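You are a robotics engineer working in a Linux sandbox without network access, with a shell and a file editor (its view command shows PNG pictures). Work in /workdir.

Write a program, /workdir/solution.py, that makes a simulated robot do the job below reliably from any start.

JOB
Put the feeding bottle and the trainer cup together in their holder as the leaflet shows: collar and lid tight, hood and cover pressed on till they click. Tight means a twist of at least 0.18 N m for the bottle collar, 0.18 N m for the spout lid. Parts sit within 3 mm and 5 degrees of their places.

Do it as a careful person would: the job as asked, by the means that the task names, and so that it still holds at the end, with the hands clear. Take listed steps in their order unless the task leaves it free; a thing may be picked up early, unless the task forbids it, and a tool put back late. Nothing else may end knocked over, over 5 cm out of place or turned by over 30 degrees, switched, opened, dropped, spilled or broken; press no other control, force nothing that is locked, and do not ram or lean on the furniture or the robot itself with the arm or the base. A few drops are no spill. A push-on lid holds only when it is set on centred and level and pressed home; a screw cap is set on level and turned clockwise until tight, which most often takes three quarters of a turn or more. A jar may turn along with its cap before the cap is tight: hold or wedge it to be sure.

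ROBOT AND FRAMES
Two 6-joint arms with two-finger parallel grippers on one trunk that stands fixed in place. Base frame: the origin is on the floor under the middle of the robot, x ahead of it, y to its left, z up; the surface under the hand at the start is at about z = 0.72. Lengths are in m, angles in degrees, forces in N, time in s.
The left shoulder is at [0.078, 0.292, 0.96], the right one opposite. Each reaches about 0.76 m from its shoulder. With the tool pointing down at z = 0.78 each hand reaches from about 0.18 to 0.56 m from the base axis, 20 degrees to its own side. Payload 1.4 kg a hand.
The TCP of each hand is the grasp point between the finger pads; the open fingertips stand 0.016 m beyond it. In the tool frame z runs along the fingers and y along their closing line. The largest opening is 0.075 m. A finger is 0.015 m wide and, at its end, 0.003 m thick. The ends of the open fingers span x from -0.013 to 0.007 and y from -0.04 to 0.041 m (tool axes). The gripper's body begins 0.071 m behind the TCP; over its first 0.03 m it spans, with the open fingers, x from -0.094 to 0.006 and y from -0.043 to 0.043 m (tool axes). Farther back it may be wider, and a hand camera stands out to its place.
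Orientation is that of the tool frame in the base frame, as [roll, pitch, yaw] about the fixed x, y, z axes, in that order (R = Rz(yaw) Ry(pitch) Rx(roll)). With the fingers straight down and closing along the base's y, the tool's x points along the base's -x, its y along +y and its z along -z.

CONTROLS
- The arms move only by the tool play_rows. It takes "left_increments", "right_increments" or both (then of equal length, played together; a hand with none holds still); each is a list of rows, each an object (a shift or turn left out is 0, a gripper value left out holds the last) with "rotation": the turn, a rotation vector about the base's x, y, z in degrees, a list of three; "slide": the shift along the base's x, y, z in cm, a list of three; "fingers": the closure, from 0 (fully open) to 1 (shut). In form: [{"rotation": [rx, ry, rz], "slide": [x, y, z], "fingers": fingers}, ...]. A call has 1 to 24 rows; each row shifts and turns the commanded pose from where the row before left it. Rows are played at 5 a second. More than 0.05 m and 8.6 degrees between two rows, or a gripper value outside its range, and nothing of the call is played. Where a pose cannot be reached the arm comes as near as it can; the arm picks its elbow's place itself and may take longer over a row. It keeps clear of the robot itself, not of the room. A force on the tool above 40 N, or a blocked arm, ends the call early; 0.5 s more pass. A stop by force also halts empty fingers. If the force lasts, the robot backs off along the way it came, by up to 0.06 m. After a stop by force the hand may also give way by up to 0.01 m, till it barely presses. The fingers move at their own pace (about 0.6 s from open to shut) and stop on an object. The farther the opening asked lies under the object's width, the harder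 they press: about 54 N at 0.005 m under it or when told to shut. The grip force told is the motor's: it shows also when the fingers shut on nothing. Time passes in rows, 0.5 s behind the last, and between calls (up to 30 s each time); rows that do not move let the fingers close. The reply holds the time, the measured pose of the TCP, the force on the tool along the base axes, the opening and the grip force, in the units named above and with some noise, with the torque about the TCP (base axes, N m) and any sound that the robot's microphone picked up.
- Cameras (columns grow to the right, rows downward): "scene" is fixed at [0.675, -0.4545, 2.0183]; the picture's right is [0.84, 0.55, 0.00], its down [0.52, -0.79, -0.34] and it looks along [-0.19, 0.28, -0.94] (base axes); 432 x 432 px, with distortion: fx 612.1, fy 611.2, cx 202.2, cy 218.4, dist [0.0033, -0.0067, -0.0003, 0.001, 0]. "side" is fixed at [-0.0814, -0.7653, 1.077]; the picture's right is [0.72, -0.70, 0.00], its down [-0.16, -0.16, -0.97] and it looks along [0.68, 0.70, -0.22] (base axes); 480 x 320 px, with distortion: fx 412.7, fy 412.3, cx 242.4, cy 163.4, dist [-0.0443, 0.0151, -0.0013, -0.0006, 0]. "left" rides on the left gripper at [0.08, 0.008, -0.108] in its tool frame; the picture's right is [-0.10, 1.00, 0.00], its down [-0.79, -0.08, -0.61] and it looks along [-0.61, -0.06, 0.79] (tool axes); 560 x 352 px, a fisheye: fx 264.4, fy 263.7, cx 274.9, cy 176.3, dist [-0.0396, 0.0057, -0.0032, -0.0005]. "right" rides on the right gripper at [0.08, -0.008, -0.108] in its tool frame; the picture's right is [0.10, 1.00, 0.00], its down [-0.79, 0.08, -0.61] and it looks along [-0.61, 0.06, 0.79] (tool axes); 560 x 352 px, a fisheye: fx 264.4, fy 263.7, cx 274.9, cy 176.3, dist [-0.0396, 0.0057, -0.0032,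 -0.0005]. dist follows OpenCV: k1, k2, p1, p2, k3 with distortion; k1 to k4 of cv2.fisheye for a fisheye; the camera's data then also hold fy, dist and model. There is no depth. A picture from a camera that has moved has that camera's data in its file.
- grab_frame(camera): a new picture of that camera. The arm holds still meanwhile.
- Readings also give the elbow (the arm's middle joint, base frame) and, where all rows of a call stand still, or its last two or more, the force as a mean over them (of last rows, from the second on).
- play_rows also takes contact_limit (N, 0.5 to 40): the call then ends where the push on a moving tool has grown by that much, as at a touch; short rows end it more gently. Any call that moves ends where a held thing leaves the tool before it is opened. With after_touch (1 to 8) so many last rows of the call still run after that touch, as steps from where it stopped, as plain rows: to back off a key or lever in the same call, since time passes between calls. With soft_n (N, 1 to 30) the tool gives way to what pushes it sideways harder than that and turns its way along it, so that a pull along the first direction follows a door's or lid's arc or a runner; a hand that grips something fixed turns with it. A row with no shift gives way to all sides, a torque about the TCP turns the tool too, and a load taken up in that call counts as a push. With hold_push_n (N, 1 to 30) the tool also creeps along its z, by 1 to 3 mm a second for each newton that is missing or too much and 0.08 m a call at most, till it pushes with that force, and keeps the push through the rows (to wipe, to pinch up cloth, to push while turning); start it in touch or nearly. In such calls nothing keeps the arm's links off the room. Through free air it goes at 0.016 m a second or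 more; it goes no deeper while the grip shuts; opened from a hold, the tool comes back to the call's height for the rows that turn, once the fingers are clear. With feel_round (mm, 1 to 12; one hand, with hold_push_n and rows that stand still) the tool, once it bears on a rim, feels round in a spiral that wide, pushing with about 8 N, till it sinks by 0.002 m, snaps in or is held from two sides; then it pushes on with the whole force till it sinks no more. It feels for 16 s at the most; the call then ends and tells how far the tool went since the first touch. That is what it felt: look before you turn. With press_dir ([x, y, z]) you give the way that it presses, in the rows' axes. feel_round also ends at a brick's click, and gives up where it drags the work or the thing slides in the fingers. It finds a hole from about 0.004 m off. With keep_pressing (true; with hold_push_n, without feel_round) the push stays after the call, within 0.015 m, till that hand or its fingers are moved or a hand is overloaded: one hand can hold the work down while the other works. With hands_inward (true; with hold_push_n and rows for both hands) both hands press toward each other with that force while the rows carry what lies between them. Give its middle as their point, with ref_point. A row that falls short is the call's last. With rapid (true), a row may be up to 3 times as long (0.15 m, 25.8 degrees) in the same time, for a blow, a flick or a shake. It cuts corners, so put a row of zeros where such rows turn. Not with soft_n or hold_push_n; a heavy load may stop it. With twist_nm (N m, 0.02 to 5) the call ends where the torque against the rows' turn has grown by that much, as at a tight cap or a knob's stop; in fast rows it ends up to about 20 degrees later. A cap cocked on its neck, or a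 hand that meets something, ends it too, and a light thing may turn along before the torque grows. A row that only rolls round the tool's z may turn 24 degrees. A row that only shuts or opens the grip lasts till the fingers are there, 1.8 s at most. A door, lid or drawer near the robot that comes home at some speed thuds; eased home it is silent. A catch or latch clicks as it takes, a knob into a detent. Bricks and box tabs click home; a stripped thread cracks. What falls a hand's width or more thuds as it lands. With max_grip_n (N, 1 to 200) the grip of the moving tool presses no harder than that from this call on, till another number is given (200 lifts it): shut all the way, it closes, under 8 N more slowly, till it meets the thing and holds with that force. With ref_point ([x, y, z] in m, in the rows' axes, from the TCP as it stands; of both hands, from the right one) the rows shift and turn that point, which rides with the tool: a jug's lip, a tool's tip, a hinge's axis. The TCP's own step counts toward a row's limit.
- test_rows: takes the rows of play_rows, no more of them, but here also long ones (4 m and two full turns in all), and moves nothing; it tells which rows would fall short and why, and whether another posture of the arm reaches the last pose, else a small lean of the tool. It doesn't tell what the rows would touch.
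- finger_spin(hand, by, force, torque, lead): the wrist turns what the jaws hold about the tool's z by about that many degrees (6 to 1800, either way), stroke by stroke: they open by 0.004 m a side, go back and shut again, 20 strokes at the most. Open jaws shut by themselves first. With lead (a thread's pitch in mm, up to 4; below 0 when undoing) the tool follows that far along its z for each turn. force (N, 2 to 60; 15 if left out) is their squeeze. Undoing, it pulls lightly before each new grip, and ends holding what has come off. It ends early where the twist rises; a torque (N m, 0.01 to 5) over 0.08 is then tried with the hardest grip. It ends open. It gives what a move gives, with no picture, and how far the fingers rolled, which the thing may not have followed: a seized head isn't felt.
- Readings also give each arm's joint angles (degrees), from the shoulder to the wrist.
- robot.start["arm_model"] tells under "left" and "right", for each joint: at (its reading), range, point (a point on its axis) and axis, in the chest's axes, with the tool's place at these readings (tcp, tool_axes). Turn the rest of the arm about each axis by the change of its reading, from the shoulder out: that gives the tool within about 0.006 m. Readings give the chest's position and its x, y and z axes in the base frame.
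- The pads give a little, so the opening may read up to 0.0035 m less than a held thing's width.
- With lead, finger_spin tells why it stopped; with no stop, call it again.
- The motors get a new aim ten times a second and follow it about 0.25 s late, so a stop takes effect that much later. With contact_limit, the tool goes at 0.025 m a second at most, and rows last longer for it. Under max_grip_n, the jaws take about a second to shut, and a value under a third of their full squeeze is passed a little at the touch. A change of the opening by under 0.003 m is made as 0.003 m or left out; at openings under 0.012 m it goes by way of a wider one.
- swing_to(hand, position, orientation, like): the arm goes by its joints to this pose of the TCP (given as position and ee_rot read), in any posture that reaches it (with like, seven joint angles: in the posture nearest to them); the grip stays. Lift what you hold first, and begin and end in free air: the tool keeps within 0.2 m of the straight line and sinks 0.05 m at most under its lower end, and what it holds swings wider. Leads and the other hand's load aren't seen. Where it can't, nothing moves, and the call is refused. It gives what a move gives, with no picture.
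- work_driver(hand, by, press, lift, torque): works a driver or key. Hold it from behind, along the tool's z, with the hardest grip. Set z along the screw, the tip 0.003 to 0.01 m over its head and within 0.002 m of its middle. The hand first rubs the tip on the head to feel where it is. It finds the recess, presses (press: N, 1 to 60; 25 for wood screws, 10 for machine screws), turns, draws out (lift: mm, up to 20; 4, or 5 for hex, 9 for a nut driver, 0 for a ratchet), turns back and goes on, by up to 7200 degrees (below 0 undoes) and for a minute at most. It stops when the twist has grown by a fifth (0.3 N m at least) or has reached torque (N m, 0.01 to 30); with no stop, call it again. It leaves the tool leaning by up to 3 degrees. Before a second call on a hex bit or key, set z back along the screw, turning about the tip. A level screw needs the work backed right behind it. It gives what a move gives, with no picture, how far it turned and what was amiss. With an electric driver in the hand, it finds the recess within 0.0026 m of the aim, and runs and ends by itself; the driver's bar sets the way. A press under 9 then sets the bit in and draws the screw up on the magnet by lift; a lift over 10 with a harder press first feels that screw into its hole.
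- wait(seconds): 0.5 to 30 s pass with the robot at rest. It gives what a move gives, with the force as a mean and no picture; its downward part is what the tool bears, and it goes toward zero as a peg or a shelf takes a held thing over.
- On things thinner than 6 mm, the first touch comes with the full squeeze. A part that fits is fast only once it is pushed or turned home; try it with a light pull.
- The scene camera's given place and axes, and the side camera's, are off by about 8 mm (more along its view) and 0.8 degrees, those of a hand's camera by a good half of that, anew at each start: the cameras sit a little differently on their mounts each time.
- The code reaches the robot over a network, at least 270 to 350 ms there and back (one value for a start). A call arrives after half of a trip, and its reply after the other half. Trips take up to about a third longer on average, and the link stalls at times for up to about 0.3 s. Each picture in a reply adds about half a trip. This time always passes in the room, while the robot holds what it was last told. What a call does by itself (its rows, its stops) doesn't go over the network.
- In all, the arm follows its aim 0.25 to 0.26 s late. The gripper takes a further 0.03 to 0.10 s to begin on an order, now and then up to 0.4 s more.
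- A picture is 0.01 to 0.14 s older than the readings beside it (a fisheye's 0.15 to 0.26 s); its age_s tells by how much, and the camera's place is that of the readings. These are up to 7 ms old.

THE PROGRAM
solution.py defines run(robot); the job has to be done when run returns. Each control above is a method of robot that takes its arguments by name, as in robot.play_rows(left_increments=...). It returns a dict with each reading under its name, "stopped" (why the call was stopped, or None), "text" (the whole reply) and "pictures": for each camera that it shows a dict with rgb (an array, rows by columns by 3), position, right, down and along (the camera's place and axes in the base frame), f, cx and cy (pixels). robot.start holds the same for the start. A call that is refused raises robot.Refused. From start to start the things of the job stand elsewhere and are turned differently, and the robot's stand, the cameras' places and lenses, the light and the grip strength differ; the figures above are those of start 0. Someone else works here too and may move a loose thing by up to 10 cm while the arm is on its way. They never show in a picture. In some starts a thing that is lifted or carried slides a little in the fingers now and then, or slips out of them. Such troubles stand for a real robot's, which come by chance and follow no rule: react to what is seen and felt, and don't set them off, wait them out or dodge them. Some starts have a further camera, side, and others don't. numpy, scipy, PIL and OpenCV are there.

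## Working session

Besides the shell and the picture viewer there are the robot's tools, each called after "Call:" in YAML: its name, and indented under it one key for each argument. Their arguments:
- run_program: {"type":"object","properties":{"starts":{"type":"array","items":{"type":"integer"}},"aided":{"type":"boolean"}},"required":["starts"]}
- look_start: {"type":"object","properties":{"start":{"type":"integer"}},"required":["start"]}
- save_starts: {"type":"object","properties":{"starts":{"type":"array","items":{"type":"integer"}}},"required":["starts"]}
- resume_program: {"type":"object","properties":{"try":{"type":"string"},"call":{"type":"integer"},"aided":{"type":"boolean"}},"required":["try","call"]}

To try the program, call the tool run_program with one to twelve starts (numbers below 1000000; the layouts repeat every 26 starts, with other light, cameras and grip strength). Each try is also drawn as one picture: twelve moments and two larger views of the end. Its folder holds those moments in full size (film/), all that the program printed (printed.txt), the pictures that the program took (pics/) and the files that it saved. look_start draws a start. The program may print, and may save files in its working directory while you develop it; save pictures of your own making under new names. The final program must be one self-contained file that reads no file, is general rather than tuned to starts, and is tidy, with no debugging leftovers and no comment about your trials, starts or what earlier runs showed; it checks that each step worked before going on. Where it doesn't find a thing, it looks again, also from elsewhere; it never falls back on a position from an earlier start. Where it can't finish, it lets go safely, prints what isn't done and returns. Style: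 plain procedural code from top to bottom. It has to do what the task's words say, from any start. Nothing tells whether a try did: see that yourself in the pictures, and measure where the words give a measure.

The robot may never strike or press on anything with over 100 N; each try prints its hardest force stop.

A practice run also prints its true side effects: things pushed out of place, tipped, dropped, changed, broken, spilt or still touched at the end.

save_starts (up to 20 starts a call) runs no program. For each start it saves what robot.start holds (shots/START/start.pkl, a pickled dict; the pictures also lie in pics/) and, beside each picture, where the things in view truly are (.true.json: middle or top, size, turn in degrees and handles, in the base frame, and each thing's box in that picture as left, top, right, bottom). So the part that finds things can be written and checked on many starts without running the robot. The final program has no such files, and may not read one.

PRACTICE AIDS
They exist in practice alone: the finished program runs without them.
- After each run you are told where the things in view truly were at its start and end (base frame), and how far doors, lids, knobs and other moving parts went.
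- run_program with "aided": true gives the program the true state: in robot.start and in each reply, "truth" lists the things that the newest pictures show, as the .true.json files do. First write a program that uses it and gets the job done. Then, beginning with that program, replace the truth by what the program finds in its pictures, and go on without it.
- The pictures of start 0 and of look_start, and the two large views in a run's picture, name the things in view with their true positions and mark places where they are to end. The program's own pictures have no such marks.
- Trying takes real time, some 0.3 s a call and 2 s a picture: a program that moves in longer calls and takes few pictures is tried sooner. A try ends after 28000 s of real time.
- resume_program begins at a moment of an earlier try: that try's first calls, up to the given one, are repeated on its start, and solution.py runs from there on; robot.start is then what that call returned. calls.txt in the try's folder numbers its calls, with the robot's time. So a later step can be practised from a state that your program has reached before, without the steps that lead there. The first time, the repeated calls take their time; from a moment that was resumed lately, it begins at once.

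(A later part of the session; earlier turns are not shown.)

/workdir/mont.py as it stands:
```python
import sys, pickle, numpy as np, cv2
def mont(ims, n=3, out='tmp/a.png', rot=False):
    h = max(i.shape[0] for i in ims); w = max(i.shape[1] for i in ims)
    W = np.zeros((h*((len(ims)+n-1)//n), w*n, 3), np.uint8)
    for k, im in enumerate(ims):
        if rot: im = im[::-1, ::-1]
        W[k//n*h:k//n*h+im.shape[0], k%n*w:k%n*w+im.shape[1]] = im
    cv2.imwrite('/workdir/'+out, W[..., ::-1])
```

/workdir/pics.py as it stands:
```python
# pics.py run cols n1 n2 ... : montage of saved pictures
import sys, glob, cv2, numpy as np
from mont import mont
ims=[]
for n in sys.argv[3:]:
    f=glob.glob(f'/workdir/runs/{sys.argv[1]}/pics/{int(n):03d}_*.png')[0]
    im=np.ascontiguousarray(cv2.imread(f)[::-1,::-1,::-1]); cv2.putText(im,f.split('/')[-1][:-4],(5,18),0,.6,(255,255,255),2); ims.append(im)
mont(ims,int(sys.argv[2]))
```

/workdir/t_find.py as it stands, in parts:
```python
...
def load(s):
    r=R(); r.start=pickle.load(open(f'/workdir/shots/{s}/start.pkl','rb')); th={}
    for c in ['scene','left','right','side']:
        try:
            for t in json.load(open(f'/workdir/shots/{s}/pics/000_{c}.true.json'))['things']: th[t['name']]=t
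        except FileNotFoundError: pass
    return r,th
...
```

```bash
cd /workdir && python3 pics.py 040_start3139 3 526 532 534 553 559 563 && cp tmp/a.png tmp/b.png && python3 pics.py 040_start3142 3 574 577 593 597 599 605 && cp tmp/a.png tmp/c.png && python3 pics.py 040_start3124 3 143 149 150 157 163 164 && cp tmp/a.png tmp/d.png; python3 - <<'EOF'
import json,glob,numpy as np
for s,ns in ((3139,(526,532,534,553,559,563,568,570)),(3142,(561,563,574,577,593,597,599))):
    for n in ns:
        f=glob.glob(f'/workdir/runs/040_start{s}/pics/{n:03d}_*.json')[0]; j=json.load(open(f)); print(s,n,np.round(j['position'],3),np.round(j['along'],2))
EOF
sed -n 478,505p runs/040_start3139/calls.txt | tr '\n' ';'; echo; sed -n 520,550p runs/040_start3142/calls.txt | tr '\n' ';'
```

```text
3139 526 [ 0.4   -0.046  0.896] [ 0.36  0.82 -0.44]
3139 532 [0.335 0.106 0.898] [ 0.85 -0.28 -0.45]
3139 534 [ 0.493 -0.049  0.898] [-0.32  0.84 -0.44]
3139 553 [ 0.402 -0.043  0.958] [ 0.36  0.83 -0.43]
3139 559 [ 0.4   -0.046  0.903] [ 0.36  0.83 -0.43]
3139 563 [ 0.401 -0.047  0.895] [ 0.36  0.82 -0.44]
3139 568 [0.335 0.105 0.894] [ 0.85 -0.28 -0.45]
3139 570 [ 0.493 -0.049  0.896] [-0.32  0.84 -0.44]
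3142 561 [0.337 0.1   0.881] [ 0.86 -0.31 -0.4 ]
3142 563 [ 0.491 -0.062  0.884] [-0.27  0.88 -0.4 ]
3142 574 [0.337 0.102 0.883] [ 0.86 -0.3  -0.41]
3142 577 [ 0.491 -0.063  0.885] [-0.27  0.88 -0.4 ]
3142 593 [ 0.405 -0.057  0.947] [ 0.36  0.83 -0.43]
3142 597 [ 0.406 -0.055  0.893] [ 0.36  0.83 -0.42]
3142 599 [ 0.406 -0.055  0.884] [ 0.36  0.83 -0.42]
478 756.9 s play_rows;479 758.9 s play_rows;480 759.2 s grab_frame;481 765.4 s play_rows;482 765.6 s grab_frame;483 768.0 s play_rows;484 769.0 s play_rows;485 770.0 s play_rows;486 771.0 s play_rows;487 772.6 s play_rows;488 774.0 s play_rows;489 775.6 s play_rows;490 777.0 s play_rows;491 778.4 s play_rows;492 779.4 s play_rows;493 780.4 s play_rows;494 784.7 s play_rows;495 785.8 s play_rows;496 786.8 s play_rows;497 787.8 s play_rows;498 788.8 s play_rows;499 793.6 s play_rows;500 795.0 s play_rows;501 795.3 s grab_frame;502 796.7 s play_rows;503 797.7 s play_rows;504 800.6 s play_rows;505 801.6 s play_rows;
520 884.0 s play_rows;521 884.3 s grab_frame;522 890.2 s play_rows;523 890.5 s grab_frame;524 892.2 s play_rows;525 893.8 s play_rows;526 898.0 s play_rows;527 899.6 s play_rows;528 901.4 s play_rows;529 903.1 s play_rows;530 904.8 s play_rows;531 906.4 s play_rows;532 907.9 s play_rows;533 909.5 s play_rows;534 910.6 s play_rows;535 914.5 s play_rows;536 919.3 s play_rows;537 920.3 s play_rows;538 921.8 s play_rows;539 922.2 s grab_frame;540 923.8 s play_rows;541 924.9 s play_rows;542 927.6 s play_rows;543 928.0 s grab_frame;544 929.8 s play_rows;545 930.2 s grab_frame;546 932.3 s play_rows;547 936.3 s play_rows;548 938.0 s play_rows;549 939.7 s play_rows;550 940.0 s grab_frame;
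```

View /workdir/tmp/b.png

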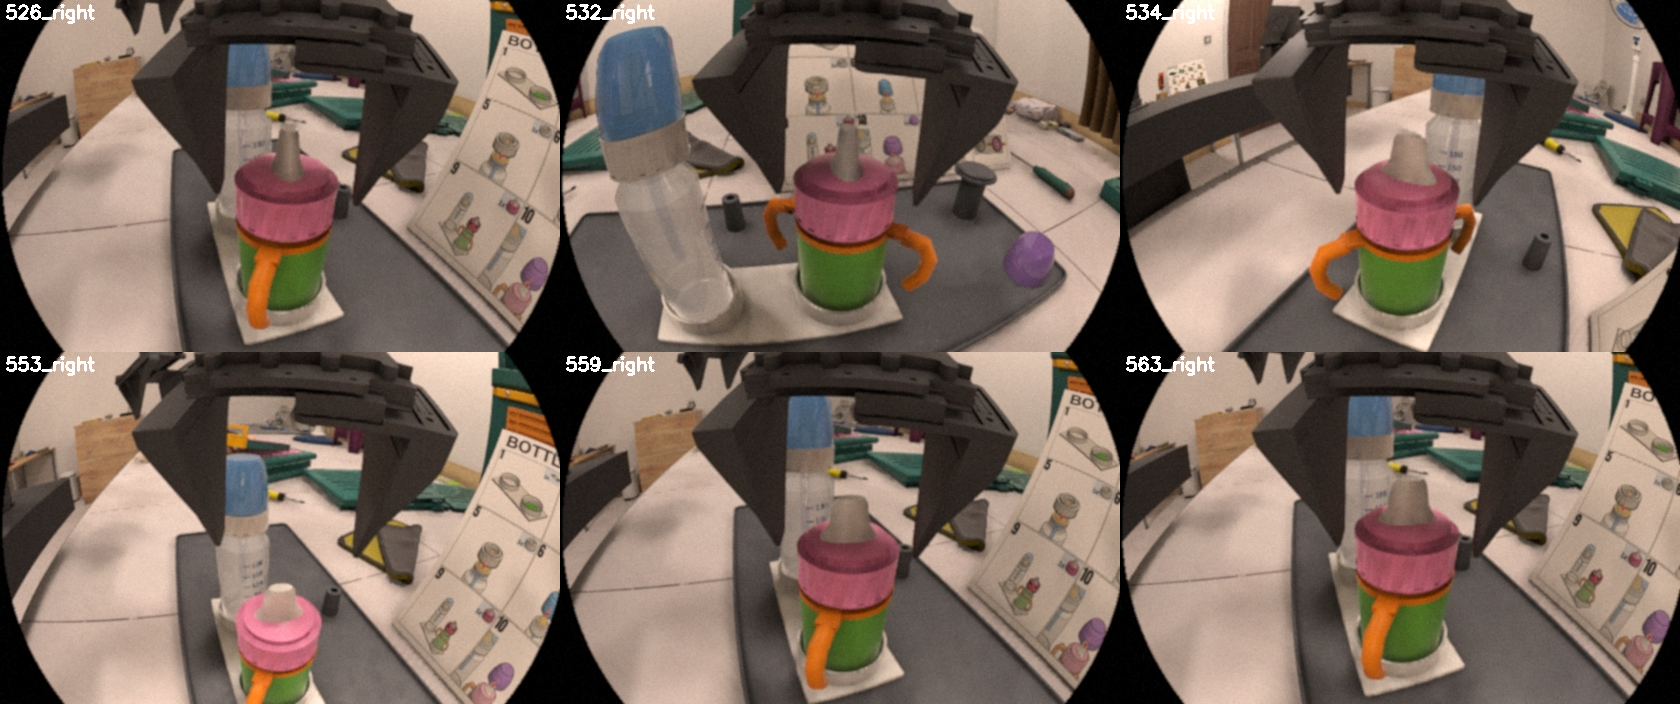

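View /workdir/tmp/c.png

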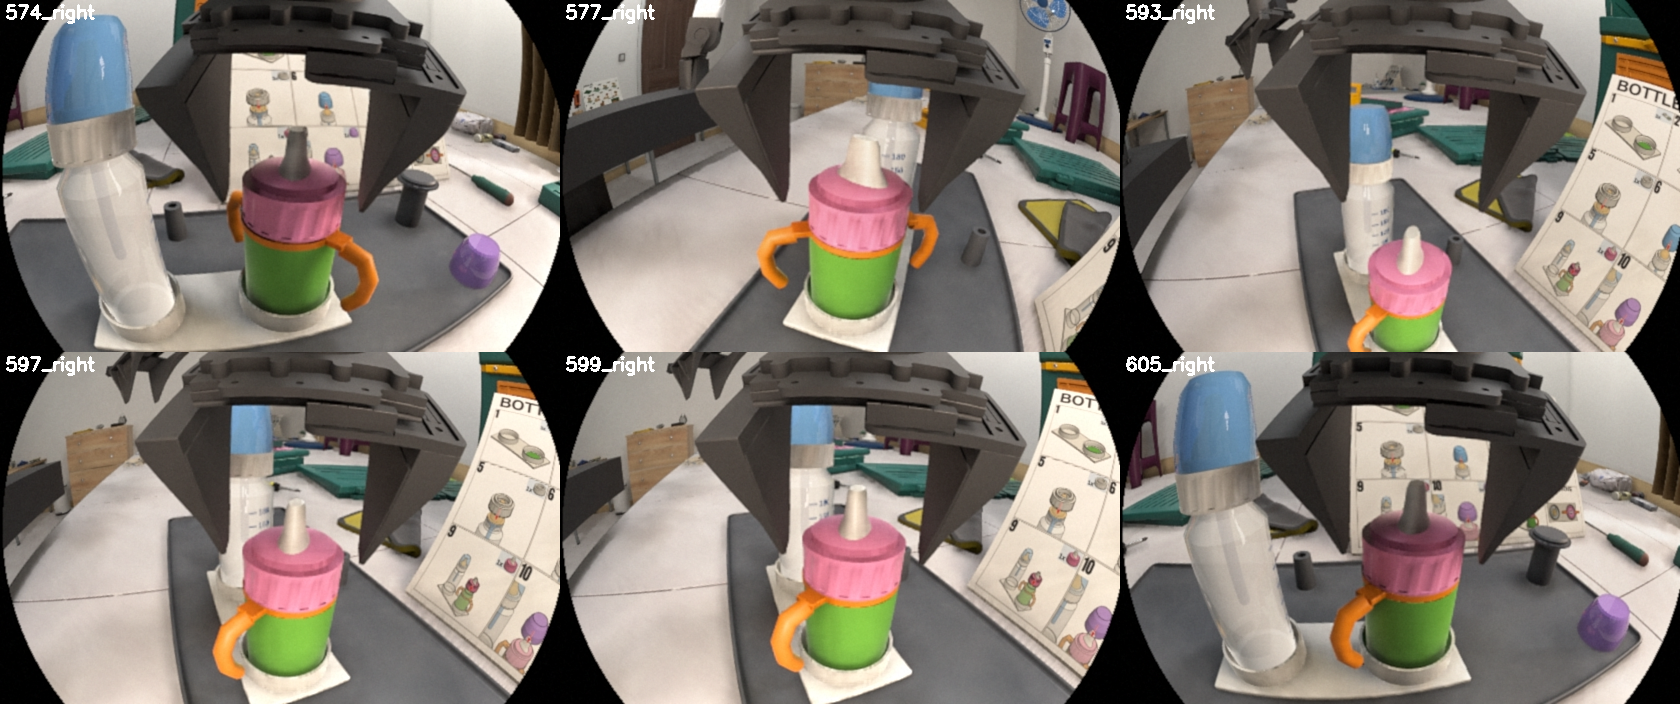

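View /workdir/tmp/d.png

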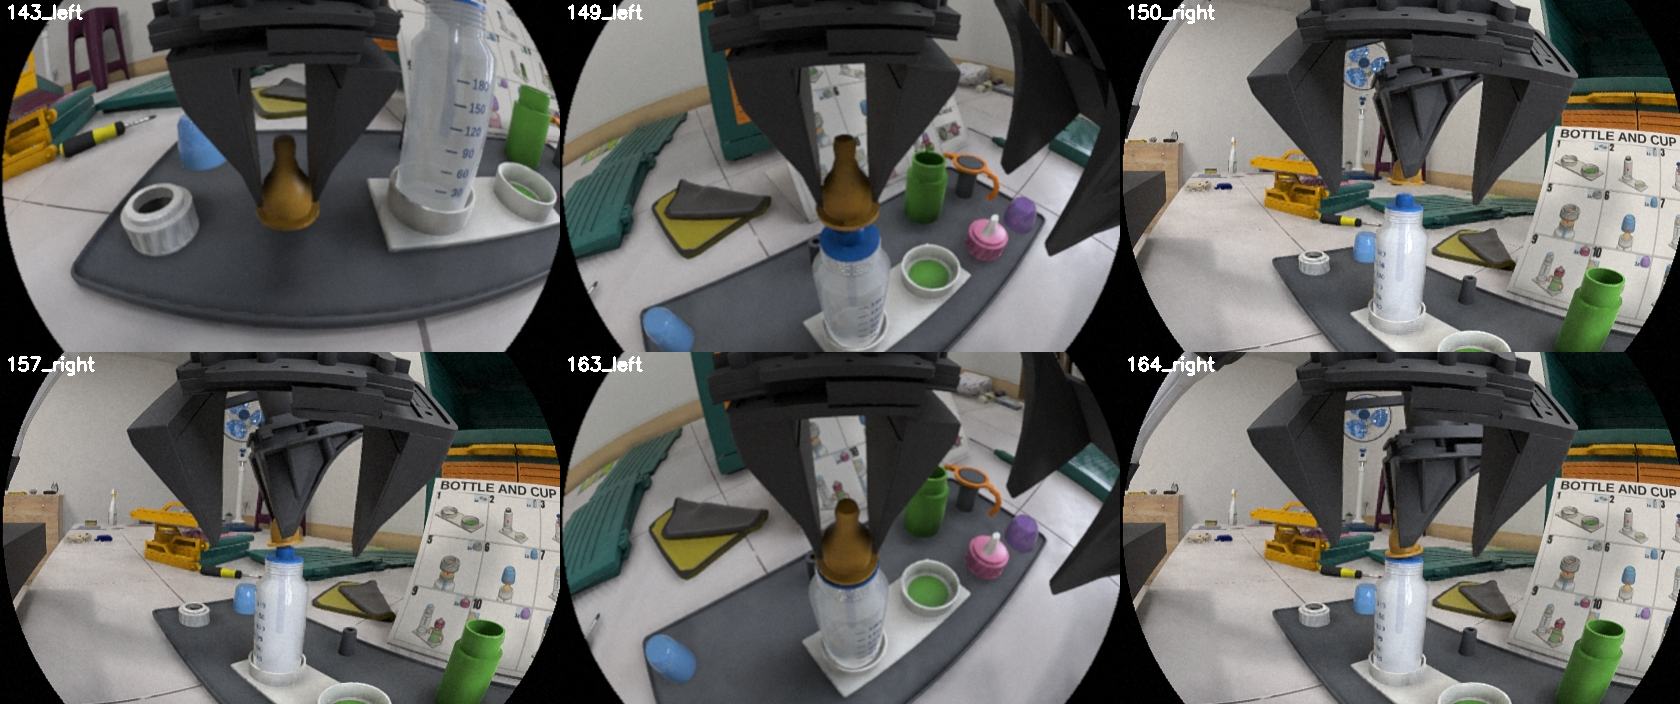

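```bash
cd /workdir && cmp solution.py tmp/final_v3.py && cmp solution.py runs/040_start3144/solution.py && python3 chk.py && grep -n -i "# dev\|NOTE \|truth\|pickle\|trial run\|start [0-9]" solution.py; python3 - <<'EOF'
import glob, cv2, numpy as np
from mont import mont
ims=[]
for d in sorted(glob.glob('runs/040_*')):
    fs=sorted(glob.glob(d+'/pics/*_left.png'), key=lambda f:int(f.split('/')[-1].split('_')[0]))
    im=np.ascontiguousarray(cv2.imread(fs[-1])[::-1,::-1,::-1][40:352, 90:470]); cv2.putText(im,d[-4:],(5,18),0,.6,(255,0,0),2); ims.append(im)
mont(ims,4,'tmp/c.png')
EOF
grep -h "tight at" runs/039_*/printed.txt runs/040_*/printed.txt | grep -o "0\.[0-9]*" | sort | sed -n '1p;$p'; grep -h "^Trouble" runs/039_*/printed.txt runs/040_*/printed.txt | cut -c1-60 | sort | uniq -c
```

```text
unused top: ['run']
1817 lines; longest 150
1719 print(f"The {name} is tight at a twist of {twist:.2f} N m.")
1771 print(f"The {name} is not to be found.")
1779 print(f"Trouble: {trouble}.")
1813 print(f"Giving up: {trouble}.")
1817 print("Not done: " + ", ".join(to_do) + "." if to_do else "The bottle and the cup are put together.")
0.21
0.37
      1 Trouble: the bottle is not seen in the fingers.
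      1 Trouble: the collar has been moved.
      1 Trouble: the collar is not where it was.
      1 Trouble: the cover has been moved.
      1 Trouble: the right hand does not get to its place.
      1 Trouble: the right hand was stopped: stopped in row 4 (right
      3 Trouble: the ring is not where it was.
      1 Trouble: the teat has been moved.
      1 Trouble: the teat has turned in the fingers.
```

View /workdir/tmp/c.png

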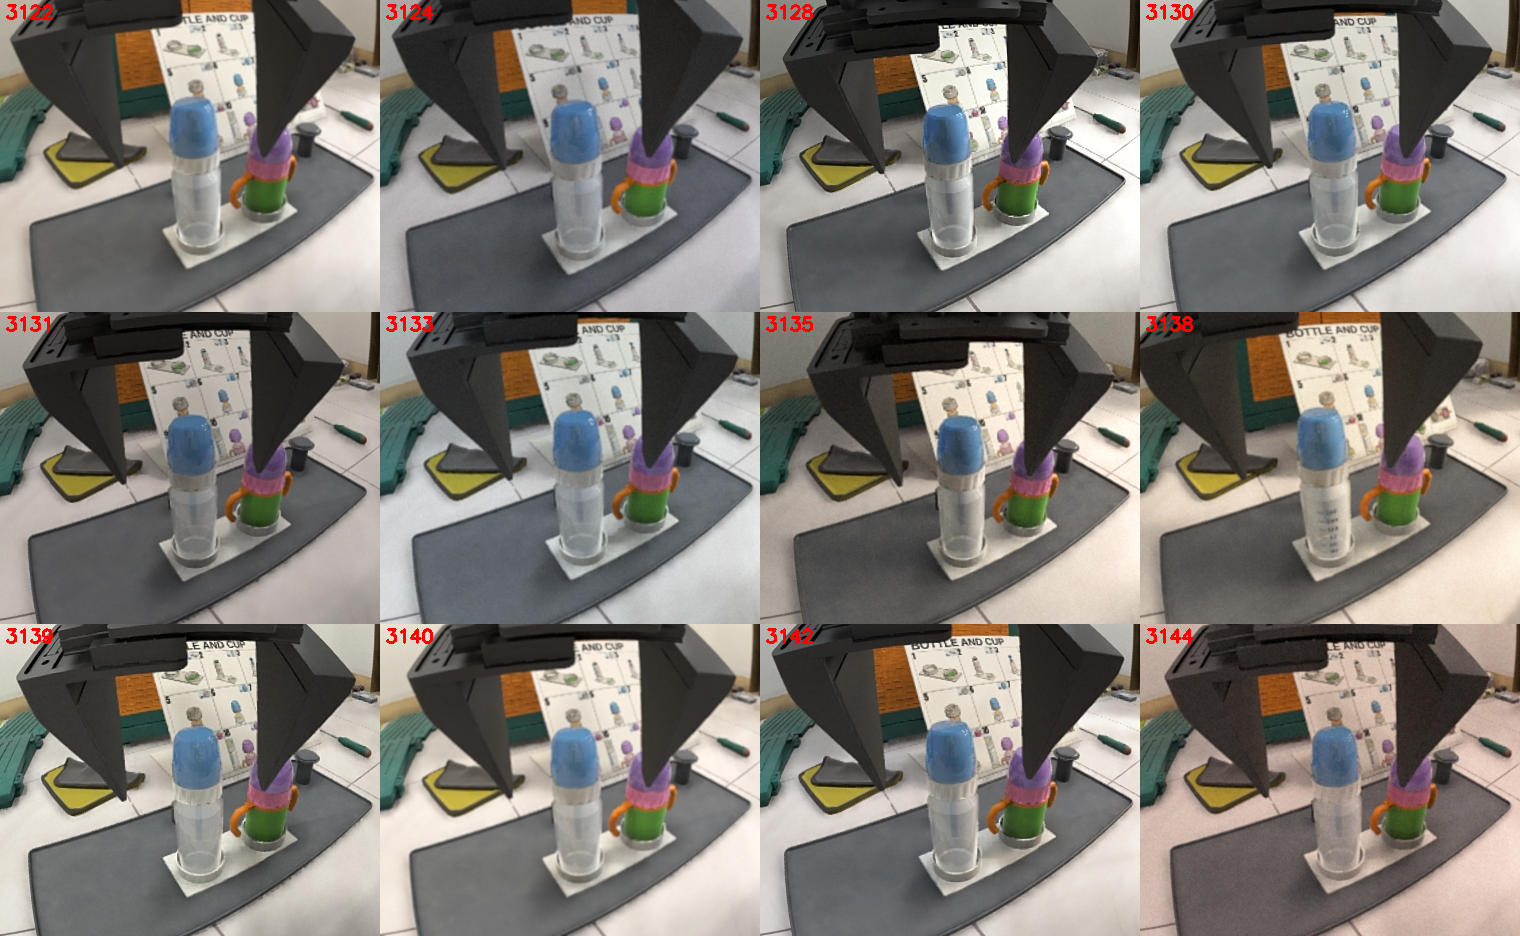

